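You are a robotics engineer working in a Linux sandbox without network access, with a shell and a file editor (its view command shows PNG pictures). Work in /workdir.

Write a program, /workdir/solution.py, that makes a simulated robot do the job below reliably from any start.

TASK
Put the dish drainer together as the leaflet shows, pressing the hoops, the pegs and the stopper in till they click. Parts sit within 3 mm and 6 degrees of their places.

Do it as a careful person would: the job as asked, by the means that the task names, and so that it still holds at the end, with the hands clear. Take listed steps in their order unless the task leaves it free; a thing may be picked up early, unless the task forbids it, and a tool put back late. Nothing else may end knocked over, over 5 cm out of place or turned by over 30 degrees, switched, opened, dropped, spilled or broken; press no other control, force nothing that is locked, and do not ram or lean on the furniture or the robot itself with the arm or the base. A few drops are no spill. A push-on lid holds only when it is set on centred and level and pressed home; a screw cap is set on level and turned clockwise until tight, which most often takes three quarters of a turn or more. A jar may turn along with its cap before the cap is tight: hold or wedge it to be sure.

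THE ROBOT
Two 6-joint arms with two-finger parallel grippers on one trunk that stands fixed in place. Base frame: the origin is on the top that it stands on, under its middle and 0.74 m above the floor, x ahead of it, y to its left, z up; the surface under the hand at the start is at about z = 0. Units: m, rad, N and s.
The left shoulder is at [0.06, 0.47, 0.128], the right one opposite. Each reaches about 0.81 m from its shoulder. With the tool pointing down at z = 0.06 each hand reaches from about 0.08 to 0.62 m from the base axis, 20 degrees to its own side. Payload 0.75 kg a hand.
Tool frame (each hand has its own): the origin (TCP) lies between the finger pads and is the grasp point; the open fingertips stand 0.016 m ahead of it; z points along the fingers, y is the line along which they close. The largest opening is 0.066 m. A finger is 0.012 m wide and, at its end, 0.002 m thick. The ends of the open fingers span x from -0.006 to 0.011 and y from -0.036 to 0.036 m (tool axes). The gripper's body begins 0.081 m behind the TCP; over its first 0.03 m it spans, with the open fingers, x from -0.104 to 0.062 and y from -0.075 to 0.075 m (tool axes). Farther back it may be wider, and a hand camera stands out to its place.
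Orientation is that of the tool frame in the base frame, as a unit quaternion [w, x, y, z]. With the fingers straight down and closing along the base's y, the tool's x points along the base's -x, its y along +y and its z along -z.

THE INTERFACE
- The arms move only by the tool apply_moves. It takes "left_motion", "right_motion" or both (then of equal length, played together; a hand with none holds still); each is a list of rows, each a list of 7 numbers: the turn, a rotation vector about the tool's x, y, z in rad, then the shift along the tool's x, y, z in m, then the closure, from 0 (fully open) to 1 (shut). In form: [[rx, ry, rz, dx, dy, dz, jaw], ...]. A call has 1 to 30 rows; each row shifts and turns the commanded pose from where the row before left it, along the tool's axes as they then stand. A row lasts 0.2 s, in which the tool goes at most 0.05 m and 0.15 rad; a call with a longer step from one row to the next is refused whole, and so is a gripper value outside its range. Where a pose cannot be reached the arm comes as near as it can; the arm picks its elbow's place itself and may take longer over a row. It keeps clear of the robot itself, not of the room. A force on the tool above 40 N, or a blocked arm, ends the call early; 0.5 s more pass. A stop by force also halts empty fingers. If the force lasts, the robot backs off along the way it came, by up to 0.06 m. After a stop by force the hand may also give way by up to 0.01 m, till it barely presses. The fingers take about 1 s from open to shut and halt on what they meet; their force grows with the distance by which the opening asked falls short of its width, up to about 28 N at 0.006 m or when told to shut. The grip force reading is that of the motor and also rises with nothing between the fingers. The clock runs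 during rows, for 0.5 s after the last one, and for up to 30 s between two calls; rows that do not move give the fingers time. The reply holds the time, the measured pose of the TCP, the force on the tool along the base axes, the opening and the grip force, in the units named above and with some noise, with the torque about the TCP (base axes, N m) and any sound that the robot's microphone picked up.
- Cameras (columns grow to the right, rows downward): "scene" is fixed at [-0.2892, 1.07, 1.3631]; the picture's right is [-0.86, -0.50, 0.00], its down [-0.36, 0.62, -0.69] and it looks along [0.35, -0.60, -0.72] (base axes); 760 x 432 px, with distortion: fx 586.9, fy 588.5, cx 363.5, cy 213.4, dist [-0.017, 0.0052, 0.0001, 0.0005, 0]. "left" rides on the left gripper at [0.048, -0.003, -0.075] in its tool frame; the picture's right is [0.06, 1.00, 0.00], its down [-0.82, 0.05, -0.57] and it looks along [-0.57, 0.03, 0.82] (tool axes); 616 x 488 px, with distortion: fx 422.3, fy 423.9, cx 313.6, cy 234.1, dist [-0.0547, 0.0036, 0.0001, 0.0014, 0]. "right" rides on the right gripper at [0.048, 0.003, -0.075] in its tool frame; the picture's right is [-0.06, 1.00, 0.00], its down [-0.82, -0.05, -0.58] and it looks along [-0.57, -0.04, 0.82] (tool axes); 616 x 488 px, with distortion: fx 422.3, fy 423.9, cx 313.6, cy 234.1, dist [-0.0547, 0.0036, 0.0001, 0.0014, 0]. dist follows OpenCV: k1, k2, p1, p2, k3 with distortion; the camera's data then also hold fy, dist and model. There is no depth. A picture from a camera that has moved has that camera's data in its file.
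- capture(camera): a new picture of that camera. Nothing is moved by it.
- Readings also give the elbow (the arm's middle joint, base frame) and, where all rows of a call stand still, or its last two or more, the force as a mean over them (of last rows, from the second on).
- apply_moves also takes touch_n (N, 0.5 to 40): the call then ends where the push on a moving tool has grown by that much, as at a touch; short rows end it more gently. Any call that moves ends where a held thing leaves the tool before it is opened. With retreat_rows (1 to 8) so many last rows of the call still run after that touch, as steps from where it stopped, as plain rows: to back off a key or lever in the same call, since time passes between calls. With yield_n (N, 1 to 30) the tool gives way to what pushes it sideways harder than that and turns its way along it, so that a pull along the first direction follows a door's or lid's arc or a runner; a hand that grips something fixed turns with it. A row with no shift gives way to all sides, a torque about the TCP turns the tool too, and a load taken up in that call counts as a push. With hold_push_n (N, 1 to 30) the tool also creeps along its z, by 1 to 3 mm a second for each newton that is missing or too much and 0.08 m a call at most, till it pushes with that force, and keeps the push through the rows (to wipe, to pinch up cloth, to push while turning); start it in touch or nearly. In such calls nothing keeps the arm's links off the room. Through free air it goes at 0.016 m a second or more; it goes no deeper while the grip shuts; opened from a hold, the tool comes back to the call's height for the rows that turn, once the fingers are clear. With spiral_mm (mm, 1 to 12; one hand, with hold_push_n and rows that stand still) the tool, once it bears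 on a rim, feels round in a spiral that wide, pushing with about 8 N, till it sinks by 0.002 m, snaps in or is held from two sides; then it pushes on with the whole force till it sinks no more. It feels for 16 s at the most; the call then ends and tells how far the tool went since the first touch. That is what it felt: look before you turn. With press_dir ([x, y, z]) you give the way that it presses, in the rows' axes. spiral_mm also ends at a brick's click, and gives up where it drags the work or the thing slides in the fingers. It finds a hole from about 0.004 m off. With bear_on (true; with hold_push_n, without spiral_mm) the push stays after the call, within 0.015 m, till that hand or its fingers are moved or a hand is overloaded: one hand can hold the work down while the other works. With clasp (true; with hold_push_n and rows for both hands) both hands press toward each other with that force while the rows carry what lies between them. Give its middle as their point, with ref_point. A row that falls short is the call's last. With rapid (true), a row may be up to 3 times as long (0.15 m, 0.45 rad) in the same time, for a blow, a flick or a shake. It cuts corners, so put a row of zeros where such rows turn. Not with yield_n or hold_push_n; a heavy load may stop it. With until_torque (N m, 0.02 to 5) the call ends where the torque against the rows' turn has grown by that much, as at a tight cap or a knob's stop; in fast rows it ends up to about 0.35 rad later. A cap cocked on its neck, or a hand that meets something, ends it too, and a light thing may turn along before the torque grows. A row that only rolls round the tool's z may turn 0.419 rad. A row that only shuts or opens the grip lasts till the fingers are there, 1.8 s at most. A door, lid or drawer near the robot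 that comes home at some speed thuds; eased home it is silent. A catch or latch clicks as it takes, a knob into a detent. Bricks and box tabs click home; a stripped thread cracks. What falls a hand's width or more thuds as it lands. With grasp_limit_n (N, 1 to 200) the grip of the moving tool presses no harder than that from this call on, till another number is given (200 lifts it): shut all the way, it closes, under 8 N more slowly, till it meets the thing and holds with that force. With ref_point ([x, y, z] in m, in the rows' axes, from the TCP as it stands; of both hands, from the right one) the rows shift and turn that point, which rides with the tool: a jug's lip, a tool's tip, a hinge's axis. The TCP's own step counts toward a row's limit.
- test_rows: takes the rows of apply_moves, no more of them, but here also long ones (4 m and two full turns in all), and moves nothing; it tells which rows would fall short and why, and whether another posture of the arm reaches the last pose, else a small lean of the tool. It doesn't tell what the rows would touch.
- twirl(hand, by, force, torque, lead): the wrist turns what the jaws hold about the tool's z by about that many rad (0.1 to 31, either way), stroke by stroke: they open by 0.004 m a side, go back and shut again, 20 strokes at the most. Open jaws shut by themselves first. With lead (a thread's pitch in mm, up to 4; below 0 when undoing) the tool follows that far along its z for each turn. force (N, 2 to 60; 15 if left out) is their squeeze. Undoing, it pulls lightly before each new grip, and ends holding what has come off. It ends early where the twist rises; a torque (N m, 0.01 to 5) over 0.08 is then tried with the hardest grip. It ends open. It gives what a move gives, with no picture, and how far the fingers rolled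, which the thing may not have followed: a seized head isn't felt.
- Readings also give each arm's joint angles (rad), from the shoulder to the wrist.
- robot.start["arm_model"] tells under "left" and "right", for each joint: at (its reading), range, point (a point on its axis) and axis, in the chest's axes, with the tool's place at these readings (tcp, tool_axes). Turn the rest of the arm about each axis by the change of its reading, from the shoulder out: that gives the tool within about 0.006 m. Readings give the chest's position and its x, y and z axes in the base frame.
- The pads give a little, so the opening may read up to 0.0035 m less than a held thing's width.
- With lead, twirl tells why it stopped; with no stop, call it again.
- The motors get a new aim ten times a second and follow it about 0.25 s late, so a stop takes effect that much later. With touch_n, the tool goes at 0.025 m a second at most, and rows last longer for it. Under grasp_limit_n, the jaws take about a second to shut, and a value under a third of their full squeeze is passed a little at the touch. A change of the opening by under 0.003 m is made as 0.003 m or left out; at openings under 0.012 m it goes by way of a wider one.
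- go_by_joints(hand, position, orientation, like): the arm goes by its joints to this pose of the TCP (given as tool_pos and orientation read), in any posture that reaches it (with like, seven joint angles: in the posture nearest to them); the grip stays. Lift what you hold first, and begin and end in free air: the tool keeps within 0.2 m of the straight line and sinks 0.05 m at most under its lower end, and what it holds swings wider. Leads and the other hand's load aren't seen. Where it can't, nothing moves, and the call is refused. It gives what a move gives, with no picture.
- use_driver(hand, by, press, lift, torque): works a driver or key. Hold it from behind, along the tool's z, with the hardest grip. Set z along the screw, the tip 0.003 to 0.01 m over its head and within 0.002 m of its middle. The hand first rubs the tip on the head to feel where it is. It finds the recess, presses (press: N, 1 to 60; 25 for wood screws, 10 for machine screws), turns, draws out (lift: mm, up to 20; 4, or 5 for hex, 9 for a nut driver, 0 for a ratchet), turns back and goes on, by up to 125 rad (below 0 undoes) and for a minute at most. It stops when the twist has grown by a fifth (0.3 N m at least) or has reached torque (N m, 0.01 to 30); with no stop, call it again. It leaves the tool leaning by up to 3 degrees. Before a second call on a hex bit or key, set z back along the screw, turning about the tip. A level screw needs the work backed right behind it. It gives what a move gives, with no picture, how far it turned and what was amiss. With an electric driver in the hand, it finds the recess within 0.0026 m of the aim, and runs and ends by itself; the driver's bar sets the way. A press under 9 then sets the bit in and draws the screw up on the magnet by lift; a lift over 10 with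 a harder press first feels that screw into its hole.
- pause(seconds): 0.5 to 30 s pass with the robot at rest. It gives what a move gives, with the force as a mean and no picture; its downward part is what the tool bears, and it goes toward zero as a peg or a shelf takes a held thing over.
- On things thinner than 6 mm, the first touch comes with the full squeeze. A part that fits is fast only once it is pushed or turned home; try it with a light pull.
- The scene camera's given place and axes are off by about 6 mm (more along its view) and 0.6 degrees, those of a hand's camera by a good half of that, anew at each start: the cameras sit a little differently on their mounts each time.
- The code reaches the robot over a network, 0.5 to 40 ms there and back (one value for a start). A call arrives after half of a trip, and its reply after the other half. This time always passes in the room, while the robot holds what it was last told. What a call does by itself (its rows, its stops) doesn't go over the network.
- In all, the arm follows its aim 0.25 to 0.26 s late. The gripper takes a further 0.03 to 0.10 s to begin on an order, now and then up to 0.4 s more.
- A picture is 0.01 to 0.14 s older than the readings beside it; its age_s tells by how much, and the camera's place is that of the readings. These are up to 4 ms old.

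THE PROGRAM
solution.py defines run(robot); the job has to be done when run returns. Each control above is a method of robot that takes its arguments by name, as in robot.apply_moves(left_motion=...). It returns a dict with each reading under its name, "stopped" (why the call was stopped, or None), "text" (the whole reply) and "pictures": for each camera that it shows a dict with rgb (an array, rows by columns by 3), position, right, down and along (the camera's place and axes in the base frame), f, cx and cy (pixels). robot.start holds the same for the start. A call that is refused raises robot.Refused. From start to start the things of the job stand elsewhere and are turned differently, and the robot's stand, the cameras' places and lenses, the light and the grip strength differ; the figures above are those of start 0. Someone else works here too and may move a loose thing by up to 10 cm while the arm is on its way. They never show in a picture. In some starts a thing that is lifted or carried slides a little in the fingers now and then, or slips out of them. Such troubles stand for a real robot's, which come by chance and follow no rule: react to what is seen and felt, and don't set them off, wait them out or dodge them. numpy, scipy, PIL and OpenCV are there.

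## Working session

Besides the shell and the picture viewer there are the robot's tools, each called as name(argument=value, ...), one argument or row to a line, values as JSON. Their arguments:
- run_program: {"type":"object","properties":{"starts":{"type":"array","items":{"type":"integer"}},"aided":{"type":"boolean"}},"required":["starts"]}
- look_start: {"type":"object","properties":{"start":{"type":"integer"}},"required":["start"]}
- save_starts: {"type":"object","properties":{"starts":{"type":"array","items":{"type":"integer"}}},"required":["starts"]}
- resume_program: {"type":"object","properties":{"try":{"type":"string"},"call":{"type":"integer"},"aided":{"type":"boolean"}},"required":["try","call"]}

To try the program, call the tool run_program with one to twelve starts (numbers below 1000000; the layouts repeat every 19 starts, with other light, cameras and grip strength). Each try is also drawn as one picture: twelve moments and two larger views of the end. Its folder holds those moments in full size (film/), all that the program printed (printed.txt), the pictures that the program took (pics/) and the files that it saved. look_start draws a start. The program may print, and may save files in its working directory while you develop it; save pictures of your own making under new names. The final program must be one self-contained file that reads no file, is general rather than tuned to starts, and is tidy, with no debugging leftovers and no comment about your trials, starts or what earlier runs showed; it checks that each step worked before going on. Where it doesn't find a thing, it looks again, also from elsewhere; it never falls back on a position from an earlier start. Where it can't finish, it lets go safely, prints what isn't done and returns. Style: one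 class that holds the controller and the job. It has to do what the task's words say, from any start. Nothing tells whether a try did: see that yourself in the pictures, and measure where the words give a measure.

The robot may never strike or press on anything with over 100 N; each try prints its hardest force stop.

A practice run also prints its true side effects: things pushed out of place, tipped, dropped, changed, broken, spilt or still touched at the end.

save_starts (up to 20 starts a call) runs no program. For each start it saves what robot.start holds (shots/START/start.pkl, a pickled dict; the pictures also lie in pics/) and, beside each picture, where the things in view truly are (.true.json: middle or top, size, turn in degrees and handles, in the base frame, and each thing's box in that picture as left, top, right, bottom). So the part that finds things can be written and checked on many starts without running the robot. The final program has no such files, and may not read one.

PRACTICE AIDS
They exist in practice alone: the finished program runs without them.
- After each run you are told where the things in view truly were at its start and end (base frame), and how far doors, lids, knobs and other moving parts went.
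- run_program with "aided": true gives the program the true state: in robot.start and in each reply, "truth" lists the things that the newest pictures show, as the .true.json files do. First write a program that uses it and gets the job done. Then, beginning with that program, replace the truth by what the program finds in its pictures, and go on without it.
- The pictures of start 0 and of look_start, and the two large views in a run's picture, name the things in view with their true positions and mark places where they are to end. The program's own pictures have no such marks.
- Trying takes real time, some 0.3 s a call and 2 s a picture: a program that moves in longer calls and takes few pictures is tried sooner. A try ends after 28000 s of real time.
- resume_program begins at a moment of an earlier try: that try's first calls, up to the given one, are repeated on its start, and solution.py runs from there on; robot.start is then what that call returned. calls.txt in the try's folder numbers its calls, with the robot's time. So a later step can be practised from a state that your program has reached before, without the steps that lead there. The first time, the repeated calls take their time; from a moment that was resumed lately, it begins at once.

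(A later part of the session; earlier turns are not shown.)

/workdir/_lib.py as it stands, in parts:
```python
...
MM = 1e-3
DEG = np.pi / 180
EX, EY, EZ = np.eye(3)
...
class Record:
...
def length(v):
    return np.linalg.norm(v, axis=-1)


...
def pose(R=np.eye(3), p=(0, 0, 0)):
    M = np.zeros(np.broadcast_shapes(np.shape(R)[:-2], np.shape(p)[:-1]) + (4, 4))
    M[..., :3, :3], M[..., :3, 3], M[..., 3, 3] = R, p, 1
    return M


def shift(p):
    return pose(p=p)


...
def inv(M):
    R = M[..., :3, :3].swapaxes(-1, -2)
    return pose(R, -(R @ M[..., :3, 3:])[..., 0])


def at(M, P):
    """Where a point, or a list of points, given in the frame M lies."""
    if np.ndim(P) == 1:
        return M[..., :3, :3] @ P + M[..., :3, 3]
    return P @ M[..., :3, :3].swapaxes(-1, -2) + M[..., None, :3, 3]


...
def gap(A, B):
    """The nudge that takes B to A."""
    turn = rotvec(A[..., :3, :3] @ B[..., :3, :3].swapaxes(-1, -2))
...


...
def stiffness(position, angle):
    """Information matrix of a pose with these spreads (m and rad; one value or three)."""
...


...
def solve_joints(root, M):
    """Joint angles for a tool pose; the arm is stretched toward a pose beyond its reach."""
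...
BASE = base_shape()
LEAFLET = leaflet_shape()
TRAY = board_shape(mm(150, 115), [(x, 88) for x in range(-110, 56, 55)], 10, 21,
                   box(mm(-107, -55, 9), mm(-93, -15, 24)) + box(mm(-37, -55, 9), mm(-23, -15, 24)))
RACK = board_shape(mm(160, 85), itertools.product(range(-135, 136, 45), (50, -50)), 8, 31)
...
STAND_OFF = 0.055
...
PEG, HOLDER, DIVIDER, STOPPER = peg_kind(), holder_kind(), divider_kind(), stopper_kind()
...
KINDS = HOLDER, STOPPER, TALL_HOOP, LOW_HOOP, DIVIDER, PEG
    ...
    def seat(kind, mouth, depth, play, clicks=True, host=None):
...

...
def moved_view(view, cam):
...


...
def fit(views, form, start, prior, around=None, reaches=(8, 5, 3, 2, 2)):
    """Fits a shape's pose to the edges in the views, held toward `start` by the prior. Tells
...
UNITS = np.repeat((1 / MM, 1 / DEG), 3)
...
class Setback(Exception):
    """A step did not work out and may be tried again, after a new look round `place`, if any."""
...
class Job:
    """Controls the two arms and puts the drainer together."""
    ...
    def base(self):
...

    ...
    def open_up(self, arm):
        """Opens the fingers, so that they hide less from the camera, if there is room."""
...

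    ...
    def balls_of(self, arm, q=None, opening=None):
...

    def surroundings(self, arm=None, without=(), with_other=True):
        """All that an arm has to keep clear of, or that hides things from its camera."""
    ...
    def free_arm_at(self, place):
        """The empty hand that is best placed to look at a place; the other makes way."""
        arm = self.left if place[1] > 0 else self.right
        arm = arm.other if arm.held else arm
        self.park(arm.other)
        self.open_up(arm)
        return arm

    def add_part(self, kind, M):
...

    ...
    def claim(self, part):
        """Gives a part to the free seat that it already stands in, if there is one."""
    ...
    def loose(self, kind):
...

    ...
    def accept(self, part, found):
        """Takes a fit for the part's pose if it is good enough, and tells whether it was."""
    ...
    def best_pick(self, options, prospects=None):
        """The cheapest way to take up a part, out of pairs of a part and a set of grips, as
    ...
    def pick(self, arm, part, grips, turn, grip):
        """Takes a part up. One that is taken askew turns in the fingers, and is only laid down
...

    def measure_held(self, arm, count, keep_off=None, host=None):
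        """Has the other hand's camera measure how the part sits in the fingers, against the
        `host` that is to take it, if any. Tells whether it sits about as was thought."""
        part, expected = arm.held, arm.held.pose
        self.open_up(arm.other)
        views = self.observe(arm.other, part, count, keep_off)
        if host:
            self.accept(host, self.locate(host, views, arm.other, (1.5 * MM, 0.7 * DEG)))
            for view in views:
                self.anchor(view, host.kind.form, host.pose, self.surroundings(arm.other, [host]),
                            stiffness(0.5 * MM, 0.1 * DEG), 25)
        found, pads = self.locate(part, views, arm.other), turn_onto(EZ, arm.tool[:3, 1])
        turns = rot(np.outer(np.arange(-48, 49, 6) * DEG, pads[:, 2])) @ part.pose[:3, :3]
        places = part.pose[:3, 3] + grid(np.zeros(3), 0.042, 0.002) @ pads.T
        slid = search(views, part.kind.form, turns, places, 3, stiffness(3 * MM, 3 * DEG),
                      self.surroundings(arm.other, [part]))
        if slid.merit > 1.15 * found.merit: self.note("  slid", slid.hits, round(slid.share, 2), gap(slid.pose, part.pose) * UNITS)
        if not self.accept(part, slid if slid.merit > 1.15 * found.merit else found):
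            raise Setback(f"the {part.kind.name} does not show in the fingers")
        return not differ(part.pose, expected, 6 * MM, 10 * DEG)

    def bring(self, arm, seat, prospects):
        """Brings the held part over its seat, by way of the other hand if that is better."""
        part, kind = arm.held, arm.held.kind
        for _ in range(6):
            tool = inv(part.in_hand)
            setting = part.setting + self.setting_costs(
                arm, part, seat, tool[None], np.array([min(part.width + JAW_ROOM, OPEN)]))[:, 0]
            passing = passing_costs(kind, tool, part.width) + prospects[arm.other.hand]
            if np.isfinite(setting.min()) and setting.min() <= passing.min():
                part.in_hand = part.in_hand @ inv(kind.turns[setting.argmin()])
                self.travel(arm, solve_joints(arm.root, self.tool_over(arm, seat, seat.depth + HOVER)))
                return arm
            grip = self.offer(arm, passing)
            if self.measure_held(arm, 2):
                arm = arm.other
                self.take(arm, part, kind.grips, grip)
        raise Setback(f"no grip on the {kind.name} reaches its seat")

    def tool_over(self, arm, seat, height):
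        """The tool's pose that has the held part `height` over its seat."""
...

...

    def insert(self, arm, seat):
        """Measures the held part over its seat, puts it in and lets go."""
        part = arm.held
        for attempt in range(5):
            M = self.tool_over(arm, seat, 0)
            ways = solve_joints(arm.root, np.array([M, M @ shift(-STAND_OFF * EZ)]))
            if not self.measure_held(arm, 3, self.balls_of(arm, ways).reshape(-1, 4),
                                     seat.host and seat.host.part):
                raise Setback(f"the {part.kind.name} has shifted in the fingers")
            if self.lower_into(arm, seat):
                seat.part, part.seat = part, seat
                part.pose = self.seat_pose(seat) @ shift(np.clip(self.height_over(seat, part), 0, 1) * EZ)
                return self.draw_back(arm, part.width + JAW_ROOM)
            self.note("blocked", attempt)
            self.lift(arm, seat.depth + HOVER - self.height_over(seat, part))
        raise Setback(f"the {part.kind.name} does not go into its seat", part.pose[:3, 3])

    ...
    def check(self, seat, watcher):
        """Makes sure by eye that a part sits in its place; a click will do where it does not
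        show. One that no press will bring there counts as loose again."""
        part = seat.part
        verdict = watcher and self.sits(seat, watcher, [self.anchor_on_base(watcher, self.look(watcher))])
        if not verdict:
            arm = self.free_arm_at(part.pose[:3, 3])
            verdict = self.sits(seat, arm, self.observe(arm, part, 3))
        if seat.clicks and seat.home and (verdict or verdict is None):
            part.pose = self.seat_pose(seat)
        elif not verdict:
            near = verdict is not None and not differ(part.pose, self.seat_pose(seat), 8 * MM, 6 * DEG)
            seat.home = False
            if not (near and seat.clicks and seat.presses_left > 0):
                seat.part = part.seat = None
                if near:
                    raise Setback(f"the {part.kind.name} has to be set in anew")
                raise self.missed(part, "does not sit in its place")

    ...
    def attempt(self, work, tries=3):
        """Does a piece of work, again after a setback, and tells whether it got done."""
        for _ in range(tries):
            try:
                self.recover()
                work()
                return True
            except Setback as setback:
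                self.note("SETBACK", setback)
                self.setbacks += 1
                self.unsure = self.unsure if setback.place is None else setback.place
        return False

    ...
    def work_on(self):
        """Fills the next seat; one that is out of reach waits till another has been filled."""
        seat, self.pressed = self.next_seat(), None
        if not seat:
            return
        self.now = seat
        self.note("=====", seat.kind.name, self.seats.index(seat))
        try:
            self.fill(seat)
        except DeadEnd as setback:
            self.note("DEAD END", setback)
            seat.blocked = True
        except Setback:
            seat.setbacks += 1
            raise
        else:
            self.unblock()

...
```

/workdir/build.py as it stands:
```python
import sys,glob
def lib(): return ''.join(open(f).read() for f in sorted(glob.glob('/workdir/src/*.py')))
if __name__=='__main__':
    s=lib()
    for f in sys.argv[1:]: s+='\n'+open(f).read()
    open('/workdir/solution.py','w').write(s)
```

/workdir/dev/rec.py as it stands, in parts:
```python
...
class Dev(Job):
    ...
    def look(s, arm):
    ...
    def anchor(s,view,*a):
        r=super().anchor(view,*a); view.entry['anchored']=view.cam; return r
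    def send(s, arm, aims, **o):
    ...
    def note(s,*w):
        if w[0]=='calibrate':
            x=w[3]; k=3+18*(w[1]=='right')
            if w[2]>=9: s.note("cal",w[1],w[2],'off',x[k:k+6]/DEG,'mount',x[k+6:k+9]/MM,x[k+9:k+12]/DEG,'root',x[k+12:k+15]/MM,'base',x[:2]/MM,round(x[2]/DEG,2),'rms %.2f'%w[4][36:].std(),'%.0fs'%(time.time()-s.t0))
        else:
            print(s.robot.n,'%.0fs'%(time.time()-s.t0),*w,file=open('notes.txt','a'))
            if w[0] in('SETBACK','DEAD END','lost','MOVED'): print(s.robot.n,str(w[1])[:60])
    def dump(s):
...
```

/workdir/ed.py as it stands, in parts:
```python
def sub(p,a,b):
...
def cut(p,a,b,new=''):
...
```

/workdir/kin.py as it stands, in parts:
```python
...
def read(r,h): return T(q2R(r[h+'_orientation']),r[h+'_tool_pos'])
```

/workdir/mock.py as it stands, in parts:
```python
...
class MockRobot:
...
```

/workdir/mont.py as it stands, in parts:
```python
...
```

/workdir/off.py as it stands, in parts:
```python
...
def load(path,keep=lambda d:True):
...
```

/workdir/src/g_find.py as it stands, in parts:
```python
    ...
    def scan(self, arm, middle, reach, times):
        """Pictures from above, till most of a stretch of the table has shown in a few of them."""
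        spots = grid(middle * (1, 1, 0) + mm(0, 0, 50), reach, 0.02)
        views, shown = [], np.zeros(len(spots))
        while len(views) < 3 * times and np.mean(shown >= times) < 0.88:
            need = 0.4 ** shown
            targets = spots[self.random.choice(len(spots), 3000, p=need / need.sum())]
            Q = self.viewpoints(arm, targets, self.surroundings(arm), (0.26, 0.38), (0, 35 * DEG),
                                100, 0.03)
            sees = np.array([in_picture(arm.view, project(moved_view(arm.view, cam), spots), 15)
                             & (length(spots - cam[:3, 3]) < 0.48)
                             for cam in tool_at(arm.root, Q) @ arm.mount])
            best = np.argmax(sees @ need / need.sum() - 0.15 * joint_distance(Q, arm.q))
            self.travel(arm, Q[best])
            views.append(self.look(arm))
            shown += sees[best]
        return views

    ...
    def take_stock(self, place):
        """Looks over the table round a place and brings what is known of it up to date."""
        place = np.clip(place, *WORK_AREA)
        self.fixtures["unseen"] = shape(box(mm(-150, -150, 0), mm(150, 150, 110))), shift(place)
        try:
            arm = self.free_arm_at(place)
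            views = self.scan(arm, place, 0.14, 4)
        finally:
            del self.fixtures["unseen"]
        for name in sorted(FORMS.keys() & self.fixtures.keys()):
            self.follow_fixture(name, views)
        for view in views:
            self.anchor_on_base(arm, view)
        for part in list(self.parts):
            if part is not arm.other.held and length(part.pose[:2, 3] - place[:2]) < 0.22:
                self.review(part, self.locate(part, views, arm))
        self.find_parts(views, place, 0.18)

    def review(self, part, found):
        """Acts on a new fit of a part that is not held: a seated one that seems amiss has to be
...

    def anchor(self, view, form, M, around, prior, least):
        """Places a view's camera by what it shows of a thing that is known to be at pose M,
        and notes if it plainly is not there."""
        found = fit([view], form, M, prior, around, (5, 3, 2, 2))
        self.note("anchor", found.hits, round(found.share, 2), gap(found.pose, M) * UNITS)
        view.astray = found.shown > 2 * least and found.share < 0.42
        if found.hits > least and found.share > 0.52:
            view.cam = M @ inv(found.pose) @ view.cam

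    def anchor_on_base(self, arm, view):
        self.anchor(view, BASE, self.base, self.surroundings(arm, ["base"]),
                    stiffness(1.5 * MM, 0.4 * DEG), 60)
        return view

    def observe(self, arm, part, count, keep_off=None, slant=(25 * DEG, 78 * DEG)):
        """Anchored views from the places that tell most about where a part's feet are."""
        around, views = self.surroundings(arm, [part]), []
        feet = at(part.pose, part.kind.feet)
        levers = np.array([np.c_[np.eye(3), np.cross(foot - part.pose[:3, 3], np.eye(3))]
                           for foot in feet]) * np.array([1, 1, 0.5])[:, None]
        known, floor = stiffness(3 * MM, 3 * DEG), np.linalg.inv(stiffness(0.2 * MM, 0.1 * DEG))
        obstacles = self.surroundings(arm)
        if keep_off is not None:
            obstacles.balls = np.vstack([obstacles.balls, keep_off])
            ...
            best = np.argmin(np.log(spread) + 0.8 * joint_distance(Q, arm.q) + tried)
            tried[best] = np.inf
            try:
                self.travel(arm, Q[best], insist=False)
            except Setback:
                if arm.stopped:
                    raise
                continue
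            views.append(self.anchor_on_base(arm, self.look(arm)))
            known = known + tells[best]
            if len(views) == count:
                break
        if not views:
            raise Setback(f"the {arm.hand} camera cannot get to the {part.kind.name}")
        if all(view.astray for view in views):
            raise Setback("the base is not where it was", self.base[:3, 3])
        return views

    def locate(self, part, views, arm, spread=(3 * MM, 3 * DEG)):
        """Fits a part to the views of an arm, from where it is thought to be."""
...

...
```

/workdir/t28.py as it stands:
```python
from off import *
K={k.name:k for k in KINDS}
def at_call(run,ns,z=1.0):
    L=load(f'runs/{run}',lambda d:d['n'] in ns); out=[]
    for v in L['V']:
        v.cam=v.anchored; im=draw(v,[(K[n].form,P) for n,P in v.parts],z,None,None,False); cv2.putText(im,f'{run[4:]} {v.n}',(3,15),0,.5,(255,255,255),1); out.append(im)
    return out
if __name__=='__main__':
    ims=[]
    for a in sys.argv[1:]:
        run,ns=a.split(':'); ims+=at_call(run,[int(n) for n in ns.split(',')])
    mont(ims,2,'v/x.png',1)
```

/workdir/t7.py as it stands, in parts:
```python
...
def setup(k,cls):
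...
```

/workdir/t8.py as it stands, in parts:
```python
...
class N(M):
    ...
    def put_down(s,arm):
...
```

```bash
cd /workdir && grep -h " cal " runs/013_start*/notes.txt | grep right | cut -c1-220;  sed -n '/^103 /,/^103 .*hunt/p' runs/013_start27/notes.txt | cut -c1-120 | head -30; sed -n '/^231 /,/^231 .*hunt/p' runs/013_start27/notes.txt | cut -c1-120 | head -24
```

```text
44 184s cal right 9 off [ 0.58  0.14  0.12 -2.39 -1.98 -3.04] mount [-5.36 -2.24  2.67] [ 0.02 -0.32 -0.04] root [-3.03  0.13 -0.62] base [285.06  65.85] 11.87 rms 0.49 184s
44 194s cal right 9 off [-0.46  0.1  -0.28 -0.3   2.1  -1.85] mount [-4.35 -2.2   3.02] [-0.02 -0.09 -0.02] root [ 0.22 -1.07  0.42] base [340.28  14.96] -86.67 rms 0.78 194s
47 166s cal right 9 off [-0.44  0.2   0.12  1.67 -2.46 -2.93] mount [-1.23 -2.51  5.14] [ 0.18  0.06 -0.03] root [-0.58 -1.56  0.23] base [381.36  54.7 ] -92.86 rms 0.72 166s
46 179s cal right 9 off [-0.33  0.23  0.26  1.55  1.34 -4.68] mount [ 3.97 -2.57 -6.2 ] [ 0.04 -0.07 -0.04] root [ 0.08 -1.88  3.37] base [371.64  81.86] -91.41 rms 0.86 179s
43 174s cal right 9 off [-0.43 -0.64  0.64  0.07  0.17  3.36] mount [-1.44 -0.8  -2.05] [-0.03 -0.07  0.06] root [ 0.2  -2.04  1.31] base [256.81  65.16] 82.66 rms 0.58 174s
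44 178s cal right 9 off [-0.01  0.11 -0.01  0.43 -0.43  1.09] mount [-1.2   1.18 -1.5 ] [ 0.36 -0.24  0.01] root [-1.31 -1.25 -0.35] base [294.54  58.42] -24.76 rms 0.50 178s
45 170s cal right 9 off [-1.18  0.15  0.3   4.45  0.06  2.3 ] mount [-0.56  2.98  2.92] [0.23 0.24 0.02] root [ 1.43 -2.56 -0.71] base [381.93  74.12] -86.17 rms 0.70 170s
44 170s cal right 9 off [-0.07  0.22  0.01 -0.46  1.92 -2.52] mount [-2.14 -0.62 -1.41] [ 0.12  0.35 -0.04] root [-0.9  -0.98  0.47] base [386.72  45.86] -89.63 rms 0.65 170s
44 170s cal right 9 off [ 0.12 -0.41  0.17  0.83 -0.71  2.43] mount [ 2.59 -4.33  0.62] [0.07 0.11 0.08] root [-0.84  0.1   1.25] base [299.92  69.27] -18.38 rms 0.73 170s
43 167s cal right 9 off [ 0.02  0.21 -0.12  2.64 -0.74 -1.84] mount [-2.77 -0.46 -2.3 ] [ 0.04  0.01 -0.03] root [-1.76 -1.55 -0.03] base [379.85  72.66] -92.99 rms 0.85 167s
103 1299s fixture base 304 0.77 [-1.12 -0.4  -0.58  0.01  0.08 -0.2 ]
103 1299s fixture rack 0 0.0 [0. 0. 0. 0. 0. 0.]
103 1300s fixture tray 281 0.78 [ 0.09 -0.19  0.31  0.1   0.16  0.02]
103 1300s anchor 11 0.55 [-0.33 -0.02 -0.05 -0.   -0.01  0.01]
103 1300s anchor 64 0.66 [-1.2  -1.04 -0.83  0.15 -0.23  0.  ]
103 1300s anchor 64 0.9 [-0.72 -0.27 -1.02  0.09  0.11 -0.17]
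103 1300s anchor 3 1.0 [-0.02  0.27  0.22 -0.05  0.03 -0.04]
103 1301s anchor 27 0.82 [-1.12 -0.24  0.29  0.05  0.05  0.09]
103 1301s anchor 70 0.88 [-1.12 -0.04 -0.62  0.05  0.03 -0.17]
103 1301s refit peg 151 0.63 [ 1.26  0.09  0.27  0.52 -0.89  0.  ]
103 1302s refit peg 212 0.75 [ 1.3  -0.56  1.49 -0.88  0.26  0.  ]
103 1303s refit peg 211 0.86 [ 1.16 -0.17  1.67 -0.06 -0.   -0.  ]
103 1303s refit peg 226 0.92 [ 0.94 -0.19  1.54 -0.17 -0.08 -0.  ]
103 1304s refit divider 193 0.69 [ 1.46 -1.19  2.09 -0.03  0.26  0.51]
103 1305s refit divider 208 0.6 [ 1.15 -0.03  2.67  1.03  0.05 -0.49]
103 1306s refit holder 318 0.66 [ 0.83  0.78  2.1  -0.7  -0.74 -0.2 ]
103 1386s hunt holder 291 0.78 [ 499.66 -256.47   58.45]
103 1386s found holder [ 499.66 -256.47   58.45] [-0.01  0.01  1.  ]
103 1428s hunt holder 316 0.66 [ 490.02 -372.03   58.75]
103 1428s found holder [ 490.02 -372.03   58.75] [-0.02  0.01  1.  ]
103 1454s hunt stopper 49 0.86 [ 519.67 -171.02   20.28]
103 1492s hunt divider 207 0.61 [ 333.86 -314.54   68.63]
103 1492s found divider [ 333.86 -314.54   68.63] [-0.   -0.02  1.  ]
103 1530s hunt peg 154 0.67 [ 260.37 -187.79   64.41]
103 1530s found peg [ 260.37 -187.79   64.41] [0.01 0.02 1.  ]
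105 1546s anchor 136 0.77 [-0.33  0.44 -0.02  0.13  0.06 -0.03]
108 1552s anchor 0 0.0 [0. 0. 0. 0. 0. 0.]
110 1554s anchor 0 0.0 [0. 0. 0. 0. 0. 0.]
110 1584s hunt holder 487 0.71 [ 500.   -257.25   57.29]
110 1584s found holder [ 500.   -257.25   57.29] [-0.  0.  1.]
231 2109s fixture base 1338 0.7 [-2.03 -0.41 -0.06 -0.1  -0.04 -0.15]
231 2109s fixture rack 47 0.64 [-0.87  5.19  0.15 -0.01 -0.01  0.29]
231 2109s fixture tray 286 0.84 [-0.04 -0.16  0.54 -0.    0.09  0.02]
231 2109s anchor 13 0.43 [-0.78 -0.05 -0.1  -0.04  0.08 -0.34]
231 2109s anchor 35 0.97 [-0.04  0.48  0.39  0.04  0.05 -0.06]
231 2109s anchor 352 0.86 [-2.07 -0.79 -0.24 -0.11  0.06 -0.01]
231 2109s anchor 33 0.66 [-1.63  0.37 -0.34 -0.01  0.11 -0.27]
231 2109s anchor 400 0.66 [-2.14  0.53  0.21 -0.16 -0.01 -0.24]
231 2109s anchor 147 0.68 [-1.92 -0.39 -0.58  0.19 -0.25  0.05]
231 2109s refit peg 160 0.71 [ 1.31 -3.01  1.2   0.76 -0.13 -0.  ]
231 2109s refit peg 126 0.6 [-0.04  4.37 -4.25  0.84  0.35 -0.  ]
231 2109s refit peg 162 0.56 [-1.05  0.74 -1.74 -0.53  0.12 -0.  ]
231 2110s refit divider 157 0.48 [ 0.22  0.9   1.61  0.    1.15 -0.57]
231 2110s refit holder 267 0.72 [-0.82 -0.34 -0.89  0.08  0.38  0.21]
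231 2110s refit divider 158 0.47 [ 0.11  0.06  1.27 -0.34  0.05 -0.23]
231 2110s refit holder 311 0.65 [-0.12 -0.19 -0.91  0.19 -0.28 -0.19]
231 2144s hunt holder 299 0.7 [ 489.55 -373.04   57.49]
231 2144s found holder [ 489.55 -373.04   57.49] [-0.01  0.    1.  ]
231 2171s hunt divider 159 0.49 [ 263.98 -311.22   69.85]
231 2197s hunt peg 179 0.61 [ 425.4  -192.98   71.59]
231 2197s found peg [ 425.4  -192.98   71.59] [-0.03 -0.06 -1.  ]
231 2217s hunt peg 145 0.67 [ 370.41 -187.65   55.44]
231 2217s found peg [ 370.41 -187.65   55.44] [ 0. -0.  1.]
231 2240s hunt peg 156 0.64 [ 261.94 -189.92   59.3 ]
```

```bash
cd /workdir && python3 t28.py 013_start27:95,97,99,101,103,85
```

```text
(no output)
```

View /workdir/v/x.png

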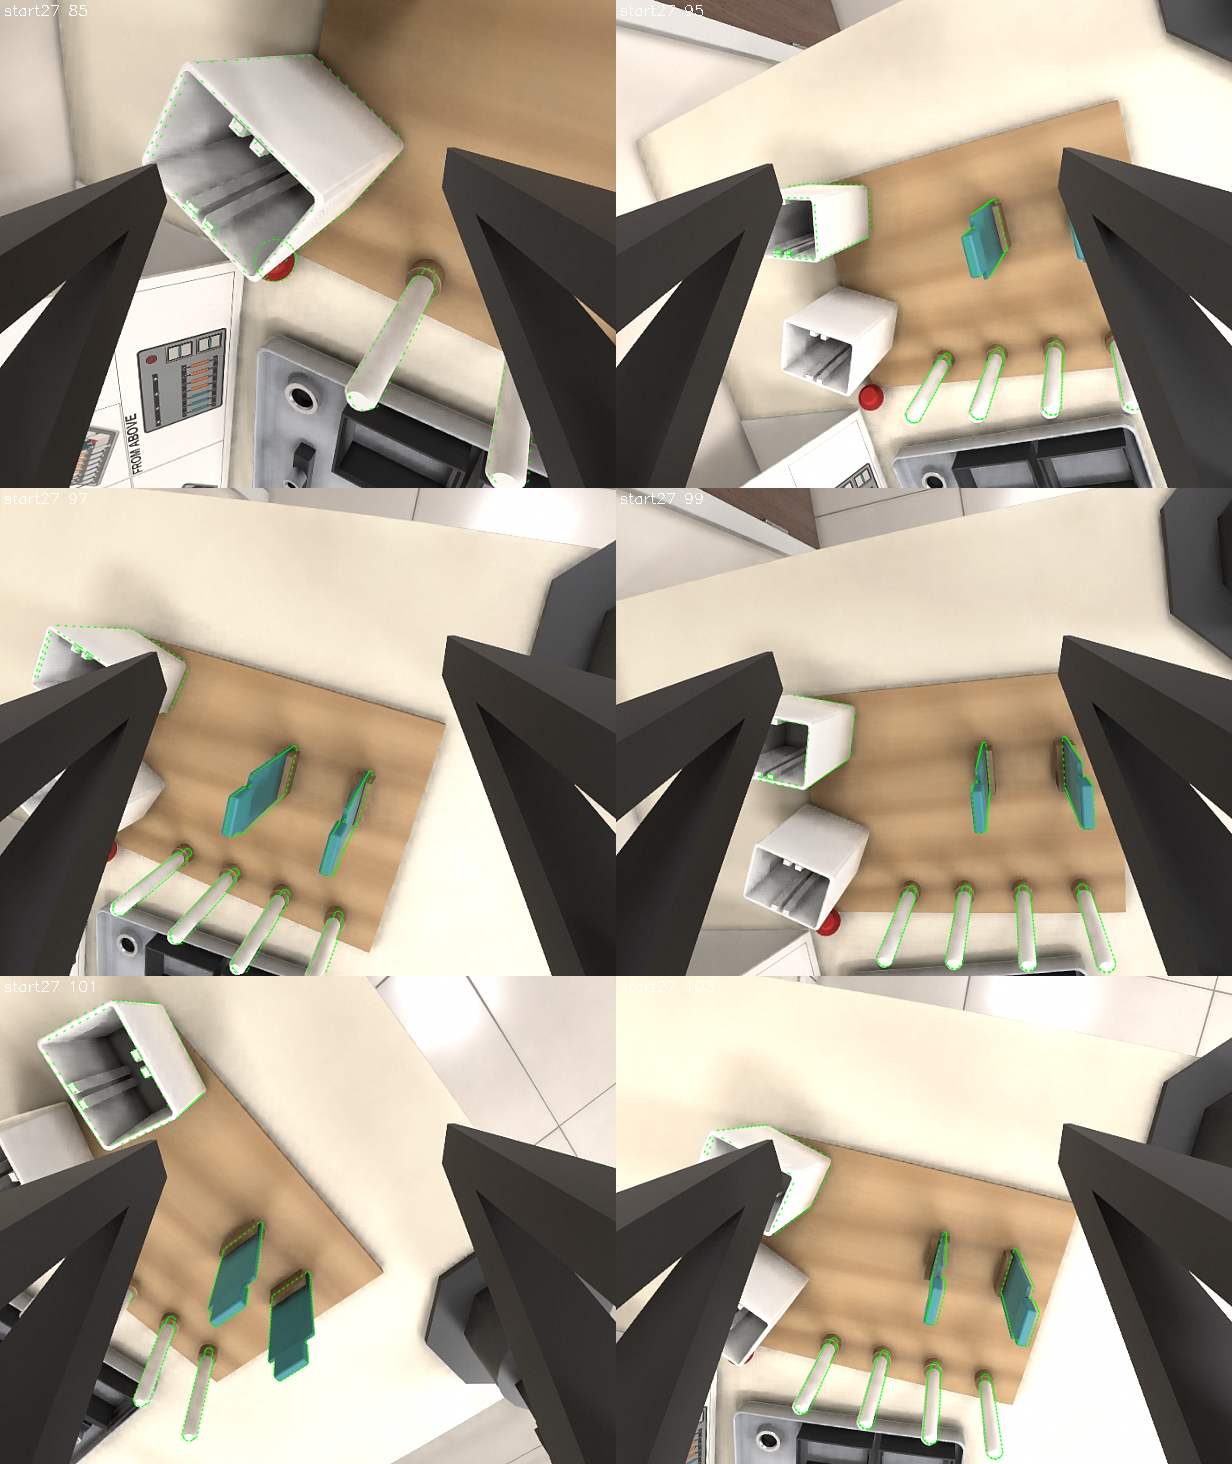

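```bash
cd /workdir && cat > l15.py <<'EOF'
from off import *
from mock import MockRobot
K={k.name:k for k in KINDS}
import re
for r in sorted(glob.glob('runs/013*')):
    N=[l for l in open(r+'/notes.txt')]
    for n in [int(l.split()[0]) for l in N if 'fixture base' in l][:4]:
        prev=max(int(l.split()[0]) for l in N if int(l.split()[0])<n and 'anchor' not in l)
        L=load(r,lambda d:prev<d['n']<=n); V=L['V']
        job=Job(MockRobot(1)); del job.fixtures['unseen']
        for k,f in {'base':BASE,'tray':TRAY,'rack':RACK,'leaflet':LEAFLET}.items(): job.fixtures[k]=f,L['fixtures'][k]
        for nm,M in V[-1].parts: job.claim(job.add_part(K[nm],M))
        A=[moved_view(v,v.anchored) for v in V]; out=[]
        for p in job.parts:
            if p.seat: continue
            around=job.surroundings(without=[p])
            a,b=[fit(W,p.kind.form,p.pose,stiffness(3*MM,3*DEG),around,(10,7,5,3,2,2)) for W in (V,A)]
            if a.shown>=50: out.append('%s %.2f/%.2f'%(p.kind.name[:3],a.share,b.share))
        if out: print(r[9:],n,' '.join(out),flush=True)
EOF
python3 l15.py
```

```text
start21 813 div 0.85/0.82 div 0.73/0.72
start22 664 div 0.96/0.96 div 0.96/0.96 hol 0.86/0.86
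start22 874 div 0.96/1.00
start23 782 div 0.90/0.89 div 0.97/0.91
start24 780 div 0.97/0.95 div 0.97/0.96
start25 832 div 0.79/0.73 div 0.78/0.71
start26 427 low 0.84/0.85 low 0.92/0.91 tal 0.91/0.92 tal 0.92/0.91 tal 0.97/0.96
start26 628 tal 0.86/0.86 tal 0.89/0.88
start26 976 div 0.81/0.79 div 0.99/0.99
start27 103 peg 0.81/0.64 peg 0.79/0.75 peg 0.81/0.86 peg 0.93/0.92 div 0.89/0.69 div 0.79/0.60 hol 0.83/0.65
start27 139 peg 0.95/0.94 peg 0.84/0.94 peg 0.90/0.96 hol 0.88/0.89
start27 231 peg 0.94/0.71 peg 0.97/0.60 peg 0.96/0.54 div 0.95/0.47 hol 0.90/0.72 div 0.98/0.47 hol 0.89/0.66
start27 268 peg 0.96/0.91 hol 0.94/0.83 hol 0.91/0.92
start32 796 div 0.95/0.99 div 0.99/0.96
start35 663 div 0.93/0.93 div 0.96/0.92
start35 673 div 0.89/0.81 div 0.92/0.83
start35 683 div 0.98/0.98 div 0.98/0.62
start35 699 div 0.99/0.99 div 0.99/0.99
start38 328 tal 0.92/0.95 tal 0.93/0.91 tal 0.91/0.89 low 0.90/0.89 low 0.89/0.88 low 0.89/0.86 low 0.85/0.83
start38 625 div 0.94/0.91 div 0.96/0.94 hol 0.94/0.88 hol 0.92/0.86
start38 712 div 0.96/0.96 div 0.04/0.04
start38 841 div 0.97/0.98
```

```bash
cd /workdir && cat > /tmp/e1.py <<'EOF'
from ed import *
sub('g_find','''        for view in views:
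            self.anchor_on_base(arm, view)
        for part in list(self.parts):
            if part is not arm.other.held and length(part.pose[:2, 3] - place[:2]) < 0.22:
                self.review(part, self.locate(part, views, arm))
''','''        anchored = self.on_base(arm, views)
        for part in list(self.parts):
            if part is not arm.other.held and length(part.pose[:2, 3] - place[:2]) < 0.22:
                self.review(part, self.locate(part, anchored if part.seat else views, arm))
''')
cut('g_find','''    def anchor(self, view''','''    def observe(self''','''    def anchor(self, view, form, M, around, prior, least):
        """The view with its camera placed by what it shows of a thing that is known to be at
        pose M. It is marked as astray if the thing plainly is not there."""
        found = fit([view], form, M, prior, around, (5, 3, 2, 2))
        self.note("anchor", found.hits, round(found.share, 2), gap(found.pose, M) * UNITS)
        if found.hits > least and found.share > 0.52:
            view = moved_view(view, M @ inv(found.pose) @ view.cam)
        view.astray = found.shown > 2 * least and found.share < 0.42
        return view

    def on_base(self, arm, views):
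        around, prior = self.surroundings(arm, ["base"]), stiffness(1.5 * MM, 0.4 * DEG)
        return [self.anchor(view, BASE, self.base, around, prior, 60) for view in views]

    def observe_on_base(self, arm, part, count, keep_off=None):
        views = self.on_base(arm, self.observe(arm, part, count, keep_off))
        if all(view.astray for view in views):
            raise Setback("the base is not where it was", self.base[:3, 3])
        return views

''')
sub('g_find','''"""Anchored views from the places''','''"""Views from the places''')
sub('g_find','''views.append(self.anchor_on_base(arm, self.look(arm)))''','''views.append(self.look(arm))''')
sub('g_find','''cannot get to the {part.kind.name}")
        if all(view.astray for view in views):
            raise Setback("the base is not where it was", self.base[:3, 3])
''','''cannot get to the {part.kind.name}")
''')
sub('h_hands','''self.observe(arm.other, part, count, keep_off)''','''self.observe_on_base(arm.other, part, count, keep_off)''')
sub('h_hands','''            for view in views:
                self.anchor(view, host.kind.form, host.pose, self.surroundings(arm.other, [host]),
                            stiffness(0.5 * MM, 0.1 * DEG), 25)
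''','''            around, prior = self.surroundings(arm.other, [host]), stiffness(0.5 * MM, 0.1 * DEG)
            views = [self.anchor(view, host.kind.form, host.pose, around, prior, 25) for view in views]
''')
sub('i_seat','''[self.anchor_on_base(watcher, self.look(watcher))])''','''self.on_base(watcher, [self.look(watcher)]))''')
sub('i_seat','''self.observe(arm, part, 3))''','''self.observe_on_base(arm, part, 3))''')
EOF
cat ed.py; python3 -c "import sys; sys.path.insert(0,'.'); exec(open('/tmp/e1.py').read())"; grep -n "anchor" src/*.py dev/*.py mock.py t8.py | cut -c1-150
sed -i "s/r=super().anchor(view,\*a); view.entry\['anchored'\]=view.cam; return r/r=super().anchor(view,*a); view.entry['anchored']=r.cam; return r/" dev/rec.py; sed -n '/def anchor(self/,/def locate/p' src/g_find.py; grep -vE "anchor|trim|step|press|dip|sink|near" runs/013_start38/notes.txt | awk '$1>=690' | cut -c1-140
```

```text
def sub(p,a,b):
    p='/workdir/src/'+p+'.py'; s=open(p).read(); assert s.count(a)==1,(p,a,s.count(a)); open(p,'w').write(s.replace(a,b))
def cut(p,a,b,new=''):
    p='/workdir/src/'+p+'.py'; s=open(p).read(); assert s.count(a)==1,(p,a,s.count(a)); i=s.index(a); j=s.index(b,i) if b else len(s); open(p,'w').write(s[:i]+new+s[j:])
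src/f_job.py:130:        lag, anchor, way, aims = arm.q - arm.offsets - arm.aim, arm.q, np.zeros(6), []
src/f_job.py:132:            moved = np.abs(q - anchor) > 0.4e-3
src/f_job.py:133:            way, anchor = np.where(moved, np.sign(q - anchor), way), np.where(moved, q, anchor)
src/g_find.py:182:        anchored = self.on_base(arm, views)
src/g_find.py:185:                self.review(part, self.locate(part, anchored if part.seat else views, arm))
src/g_find.py:210:    def anchor(self, view, form, M, around, prior, least):
src/g_find.py:214:        self.note("anchor", found.hits, round(found.share, 2), gap(found.pose, M) * UNITS)
src/g_find.py:222:        return [self.anchor(view, BASE, self.base, around, prior, 60) for view in views]
src/h_hands.py:216:            views = [self.anchor(view, host.kind.form, host.pose, around, prior, 25) for view in views]
dev/e2.py:12:    job.tag='over '+kind.name; job.anchored_look(arm.other)
dev/e2.py:24:    job.anchored_look(arm.other)
dev/rec.py:19:        v=super().look(arm); s.views.append(dict(n=s.robot.n,hand=arm.hand,cam=v.cam,mount=arm.mount,opening=arm.opening,tag=s.tag,tools
dev/rec.py:20:    def anchor(s,view,*a):
dev/rec.py:21:        r=super().anchor(view,*a); view.entry['anchored']=view.cam; return r
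t8.py:8:    def anchor(s,v,*a): v.astray=False
    def anchor(self, view, form, M, around, prior, least):
        """The view with its camera placed by what it shows of a thing that is known to be at
        pose M. It is marked as astray if the thing plainly is not there."""
        found = fit([view], form, M, prior, around, (5, 3, 2, 2))
        self.note("anchor", found.hits, round(found.share, 2), gap(found.pose, M) * UNITS)
        if found.hits > least and found.share > 0.52:
            view = moved_view(view, M @ inv(found.pose) @ view.cam)
        view.astray = found.shown > 2 * least and found.share < 0.42
        return view

    def on_base(self, arm, views):
        around, prior = self.surroundings(arm, ["base"]), stiffness(1.5 * MM, 0.4 * DEG)
        return [self.anchor(view, BASE, self.base, around, prior, 60) for view in views]

    def observe_on_base(self, arm, part, count, keep_off=None):
        views = self.on_base(arm, self.observe(arm, part, count, keep_off))
        if all(view.astray for view in views):
            raise Setback("the base is not where it was", self.base[:3, 3])
        return views

    def observe(self, arm, part, count, keep_off=None, slant=(25 * DEG, 78 * DEG)):
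        """Views from the places that tell most about where a part's feet are."""
        around, views = self.surroundings(arm, [part]), []
        feet = at(part.pose, part.kind.feet)
        levers = np.array([np.c_[np.eye(3), np.cross(foot - part.pose[:3, 3], np.eye(3))]
                           for foot in feet]) * np.array([1, 1, 0.5])[:, None]
        known, floor = stiffness(3 * MM, 3 * DEG), np.linalg.inv(stiffness(0.2 * MM, 0.1 * DEG))
        obstacles = self.surroundings(arm)
        if keep_off is not None:
            obstacles.balls = np.vstack([obstacles.balls, keep_off])
        target = (feet.mean(0) + part.pose[:3, 3]) / 2
        Q = self.viewpoints(arm, target, obstacles, (0.15, 0.3), slant, 70, 0.018)
        tells = []
        for cam in tool_at(arm.root, Q) @ arm.mount:
            view = moved_view(arm.view, cam)
            J = expect(view, part.kind.form, samples(view, part.kind.form, part.pose, around),
                       part.pose)[2]
            tells.append(np.linalg.inv(np.linalg.inv(J.T @ J + 1e-3 * known) + floor))
        tried = np.zeros(len(Q))
        for _ in range(min(count + 3, len(Q))):
            spread = np.einsum("fij,njk,fik->n", levers, np.linalg.inv(known + tells), levers)
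            best = np.argmin(np.log(spread) + 0.8 * joint_distance(Q, arm.q) + tried)
            tried[best] = np.inf
            try:
                self.travel(arm, Q[best], insist=False)
            except Setback:
                if arm.stopped:
                    raise
                continue
            views.append(self.look(arm))
            known = known + tells[best]
            if len(views) == count:
                break
        if not views:
            raise Setback(f"the {arm.hand} camera cannot get to the {part.kind.name}")
        return views

    def locate(self, part, views, arm, spread=(3 * MM, 3 * DEG)):
694 2600s refit holder 77 0.81 [-0.8  -0.81 -0.28 -0.2   0.11 -0.56]
694 2600s check [-0.8  -0.81 -0.28 -0.2   0.11 -0.56]
694 2600s ===== divider 14
694 2602s pick divider right 0.28 w8 at [-0.15  0.   52.22] tilt 15 
700 2612s refit divider 10 0.31 [-0.68 -0.02  0.01  0.   -0.93  0.36]
700 2612s SETBACK the divider is not where it was
712 2624s fixture base 190 0.56 [-0.32 -0.15  0.18  0.04 -0.1  -0.07]
712 2624s fixture rack 0 0.0 [0. 0. 0. 0. 0. 0.]
712 2624s fixture tray 477 0.97 [-0.51 -0.28  0.01 -0.06 -0.05  0.05]
712 2625s refit divider 295 0.96 [ 0.09 -0.14 -0.76 -0.53 -0.48 -0.08]
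712 2625s refit divider 13 0.04 [-0.48  0.45  1.    1.21 -3.1  -0.34]
712 2649s hunt divider 332 0.91 [ 341.86 -299.07   32.19]
712 2649s found divider [ 341.86 -299.07   32.19] [-0.03  1.    0.  ]
719 2680s hunt divider 466 0.91 [ 341.69 -298.85   32.58]
719 2680s found divider [ 341.69 -298.85   32.58] [-0.03  1.   -0.  ]
719 2680s ===== divider 14
719 2680s pick divider right 0.29 w8 at [-0.15  0.   52.22] tilt 15 
722 2688s refit divider 18 0.56 [-0.4   0.54  0.15 -0.42  0.79 -0.17]
726 2691s at grip 30.0 [ 0.58 -0.4  -0.47 -0.18  0.01 -0.08]
727 2692s shut 6.7 8.0 32.9 [ 0.58 -0.4  -0.57 -0.19  0.01 -0.08]
736 2709s refit holder 134 0.61 [-0.45  1.45  1.77  0.15 -0.08 -0.08]
736 2709s refit divider 144 0.86 [-1.54  1.44  1.33 -1.07 -0.4   1.41]
770 2755s refit holder 92 0.96 [-0.18  0.03 -1.15 -0.07  0.09 -0.52]
770 2755s refit divider 26 1.0 [ 0.09  0.47  0.42 -0.13 -0.65 -0.18]
770 2755s check [ 0.09  0.47  0.42 -0.13 -0.65 -0.18]
770 2755s ===== divider 15
770 2755s pick divider right 0.99 w8 at [-4.6   0.   49.47] tilt 45 
777 2763s refit divider 39 0.72 [ 0.08  0.28 -0.02  1.22  0.03 -0.4 ]
783 2767s at grip 30.0 [ 0.03 -0.57  0.32  0.01 -0.24  0.1 ]
784 2768s shut 6.7 8.0 32.6 [-0.27 -0.45  0.23  0.11 -0.2  -0.  ]
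792 2782s refit holder 119 0.58 [ 0.15  1.04  1.34 -0.25 -0.02  0.12]
792 2782s refit divider 147 0.77 [ 0.84 -0.17  0.4  -0.98  0.37  0.09]
799 2793s blocked 0
806 2802s refit holder 163 0.77 [ 0.15 -0.8  -0.79  0.39 -0.07  0.39]
806 2803s refit divider 151 0.74 [-1.01  0.65  0.03 -0.34 -0.38  0.25]
827 2832s refit holder 66 0.96 [ 0.14  0.13 -0.27 -0.07 -0.12  0.14]
827 2832s refit divider 23 0.96 [ 0.46 -0.02  0.25 -0.25  0.24  0.01]
827 2832s check [ 0.46 -0.02  0.25 -0.25  0.24  0.01]
841 2848s fixture base 2076 0.77 [ 0.08  0.26 -0.96 -0.07 -0.21 -0.07]
841 2848s fixture rack 74 0.92 [ 0.21  1.25 -0.44  0.01  0.07 -0.1 ]
841 2848s fixture tray 93 0.89 [-0.19 -0.8  -0.44  0.03 -0.08  0.2 ]
841 2849s refit tall hoop 308 0.81 [ 0.12 -0.09  1.37  0.16  0.39 -0.09]
841 2849s refit tall hoop 365 0.76 [ 0.21 -0.04  1.31  0.23  0.17  0.01]
841 2849s refit tall hoop 308 0.79 [ 0.13 -0.12  1.35  0.09  0.25  0.16]
841 2849s refit low hoop 384 0.8 [ 0.21  0.02  1.37  0.02  0.16 -0.07]
841 2849s refit low hoop 316 0.75 [0.3  0.04 1.31 0.35 0.21 0.1 ]
841 2849s refit low hoop 351 0.76 [ 0.32 -0.06  1.35  0.06  0.41 -0.09]
841 2850s refit low hoop 373 0.78 [ 0.15  0.05  1.29  0.14  0.56 -0.03]
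841 2850s refit peg 187 0.83 [0.17 0.08 0.75 0.14 0.57 0.  ]
841 2850s refit peg 236 0.93 [0.1  0.04 0.53 0.12 0.34 0.  ]
841 2850s refit peg 260 0.89 [ 0.15  0.02  0.51  0.04  0.16 -0.  ]
841 2850s refit peg 239 0.92 [ 0.29 -0.06  0.5  -0.06  0.03 -0.  ]
841 2850s refit divider 91 0.98 [ 1.29 -1.32 -0.39  0.75 -0.07  0.52]
841 2850s refit holder 310 0.91 [ 0.93 -1.57 -0.14  0.18  0.   -0.08]
841 2850s refit holder 311 0.96 [-0.07  0.25  0.3   0.42  0.18 -0.16]
841 2851s refit stopper 129 0.98 [ 0.35 -0.21 -0.48 -0.72 -1.28  0.  ]
841 2851s refit divider 83 0.87 [-0.09  0.34  0.28  0.18 -0.08 -0.53]
```

```bash
cd /workdir && ls runs/013_start38 runs/013_start38/film | head -40
```

```text
runs/013_start38:
calls.txt
film
film.png
log.pkl
notes.txt
pics
printed.txt
solution.py

runs/013_start38/film:
00_0s.png
01_50s.png
02_82s.png
03_125s.png
04_258s.png
05_428s.png
06_535s.png
07_750s.png
08_1039s.png
09_1356s.png
10_1508s.png
11_1737s.png
```

```bash
cd /workdir && cat > /tmp/e1.py <<'EOF'
from ed import *
cut('h_hands','''    def measure_held(self''','''        found, pads = self.locate''','''    def measure_held(self, arm, views):
        """Measures in the other hand's views how the part sits in the fingers, and tells whether
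        it sits about as was thought."""
        part, expected = arm.held, arm.held.pose
''')
sub('h_hands','''if self.measure_held(arm, 2):''','''if self.measure_held(arm, self.observe(arm.other, part, 2)):''')
sub('g_find','''        around, views = self.surroundings(arm, [part]), []
        feet =''','''        self.open_up(arm)
        around, views = self.surroundings(arm, [part]), []
        feet =''')
cut('i_seat','''    def insert(self''','''                raise Setback(f"the {part.kind.name} has shifted''','''    def views_over(self, arm, seat):
        """The other hand's views of the part that is held over a seat, with the camera placed by
        the base or by the holder that is to take the part."""
        M, watcher = self.tool_over(arm, seat, 0), arm.other
        ways = solve_joints(arm.root, np.array([M, M @ shift(-STAND_OFF * EZ)]))
        views = self.observe_on_base(watcher, arm.held, self.balls_of(arm, ways).reshape(-1, 4))
        if not seat.host:
            return views
        host = seat.host.part
        self.accept(host, self.locate(host, views, watcher, (1.5 * MM, 0.7 * DEG)))
        around, prior = self.surroundings(watcher, [host]), stiffness(0.5 * MM, 0.1 * DEG)
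        return [self.anchor(view, host.kind.form, host.pose, around, prior, 25) for view in views]

    def insert(self, arm, seat):
        """Measures the held part over its seat, puts it in and lets go."""
        part = arm.held
        for _ in range(5):
            if not self.measure_held(arm, self.views_over(arm, seat)):
''')
sub('i_seat','self.note("blocked", attempt)','self.note("blocked")')
sub('i_seat','self.observe_on_base(arm, part, 3)','self.observe_on_base(arm, part)')
sub('g_find','''def observe_on_base(self, arm, part, count, keep_off=None):
        views = self.on_base(arm, self.observe(arm, part, count, keep_off))''','''def observe_on_base(self, arm, part, keep_off=None):
        views = self.on_base(arm, self.observe(arm, part, 3, keep_off))''')
sub('i_seat','''                self.note("SETBACK", setback)
''','''                print(f"Setback: {setback}.")
                self.note("SETBACK", setback)
''')
sub('i_seat','''        except DeadEnd as setback:
            self.note("DEAD END", setback)
''','''        except DeadEnd as dead_end:
            print(f"Left for later: {dead_end}.")
            self.note("DEAD END", dead_end)
''')
EOF
python3 -c "import sys; sys.path.insert(0,'.'); exec(open('/tmp/e1.py').read())"; sed -i "s/if w\[0\] in('SETBACK','DEAD END','lost','MOVED')/if w[0] in('lost','MOVED')/" dev/rec.py; cat t8.py; cat dev/faults.py | grep -n "measure_held\|observe"
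```

```text
from t7 import *
LAG_BY_LEVER*=0
import off,mock,t7
for m in (off,mock,t7): m.search=lambda *a,**k: Record(merit=0)
class N(M):
    def note(s,*w):
        if w[0] in('pick','pass','fingertips','blocked','SETBACK','DEAD END'): print(s.robot.n,*w,flush=True)
    def anchor(s,v,*a): v.astray=False
    def look(s,arm): return moved_view(arm.view,arm.tool@arm.mount)
    def press_home(s,seat):
        s.w=0
        try: super().press_home(seat)
        except Setback: seat.home=True
    def press(s,arm,seat,*a):
        if arm.held: s.line(arm,s.tool_over(arm,seat,0),.004); seat.home=s.random.random()<.8
        return False
    def put_down(s,arm):
        p=arm.held; s.back=p; super().put_down(arm); print('put down',p.pose[:3,3],p.pose[:3,2])
    def take_stock(s,place):
        if getattr(s,'back',None): s.parts.append(s.back); s.doubts.remove(s.back); s.back=None
        s.scan(s.free_arm_at(place),place,.14,4)
    def calibrate(s): pass
    def survey(s,v): pass
if __name__=='__main__':
  for k in map(int,sys.argv[1:]):
    job=setup(k,N); t=time.time()
    job.loose(STOPPER)[0].pose=job.fixtures['tray'][1]@pose(turn_onto(EZ,unit(np.array([.85,-.4,-.35]))),mm(-60.3,-52,21.9))
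    job.run(); print(job.robot.n,time.time()-t,__import__('resource').getrusage(0).ru_maxrss//1024)
```

```bash
cd /workdir && sed -i 's/def anchor(s,v,\*a): v.astray=False/def anchor(s,v,*a): v.astray=False; return v/' t8.py && cat > t36.py <<'EOF'
from t8 import *
job=setup(11,N); job.note=lambda *w:None
print(job.fixtures['tray'][1][:3,3])
for kind in (PEG,HOLDER,PEG,HOLDER):
    arm=job.pick(*job.best_pick([(p,kind.grips) for p in job.loose(kind) if p.pose[2,2]>.9]))
    p=arm.held; job.put_down(arm); print(kind.name,at(inv(job.fixtures['tray'][1]),p.pose[:3,3])/MM)
EOF
(python3 t36.py > /tmp/a.txt 2>&1 &); timeout 500 python3 t8.py 11 | tail -32; cat /tmp/a.txt
```

```text
2 pick stopper right 1.81 w27 at [-11.22   0.13  -8.53] tilt 114 pinch
12 pass left 1.87 w14 at [ 3.7   0.   18.41] tilt 30
38 pick peg left 0.64 w13 at [-1.06  0.   41.06] tilt 45 
63 pick peg left 0.69 w13 at [-1.06  0.   41.06] tilt 45 
90 pick peg right 0.62 w13 at [-1.06  0.   41.06] tilt 45 
116 pick peg right 0.31 w13 at [-1.3   0.   40.75] tilt 30 
140 pick low hoop left 0.1 w12 at [ 0.  -1.5 37. ] tilt 0 
164 pick low hoop left 0.32 w12 at [ 0.  -1.5 37. ] tilt 0 
187 fingertips left 0.0 [0.33 0.08 0.1 ]
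191 fingertips left 0.0 [0.35 0.08 0.1 ]
194 fingertips left 0.0 [0.31 0.09 0.1 ]
197 fingertips left 0.0 [0.33 0.08 0.1 ]
200 pick low hoop left 0.34 w12 at [ 0.  -1.5 37. ] tilt 0 
224 pick low hoop left 1.72 w12 at [ 0.  -1.5 44. ] tilt 0 
248 pick tall hoop left 0.1 w12 at [ 0.   1.5 57. ] tilt 0 
274 fingertips left 0.0 [0.35 0.22 0.14]
278 fingertips left 0.0 [0.37 0.22 0.14]
281 fingertips left 0.0 [0.33 0.23 0.14]
284 fingertips left 0.0 [0.35 0.22 0.14]
287 pick tall hoop left 0.29 w12 at [ 0.   1.5 57. ] tilt 0 
311 fingertips left 0.0 [0.34 0.19 0.14]
315 fingertips left 0.0 [0.36 0.19 0.14]
318 fingertips left 0.0 [0.32 0.19 0.14]
321 fingertips left 0.0 [0.34 0.19 0.14]
324 pick tall hoop left 0.27 w12 at [ 0.   1.5 57. ] tilt 0 
349 pick holder right 0.02 w54 at [ 0.  -1.5 28. ] tilt 0 
375 pick holder right 0.03 w54 at [ 0.   1.5 28. ] tilt 0 
400 pick divider right 0.28 w8 at [ 0.15  0.   52.22] tilt 15 
434 pick divider right 0.24 w8 at [-1.5  0.  52. ] tilt 0 
The drainer is put together.
475 96.77833914756775 142
[ 0.37 -0.28  0.  ]
put down [ 0.24 -0.16  0.06] [0.1  0.08 0.99]
peg [-130.17  116.67   60.56]
put down [ 0.49 -0.41  0.06] [0.05 0.   1.  ]
holder [ 117.02 -134.08   57.05]
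put down [ 0.39 -0.39  0.06] [-0.02  0.01  1.  ]
peg [  13.39 -111.39   60.89]
put down [ 0.5  -0.4   0.06] [ 0.04 -0.02  1.  ]
holder [ 127.98 -126.23   56.51]
```

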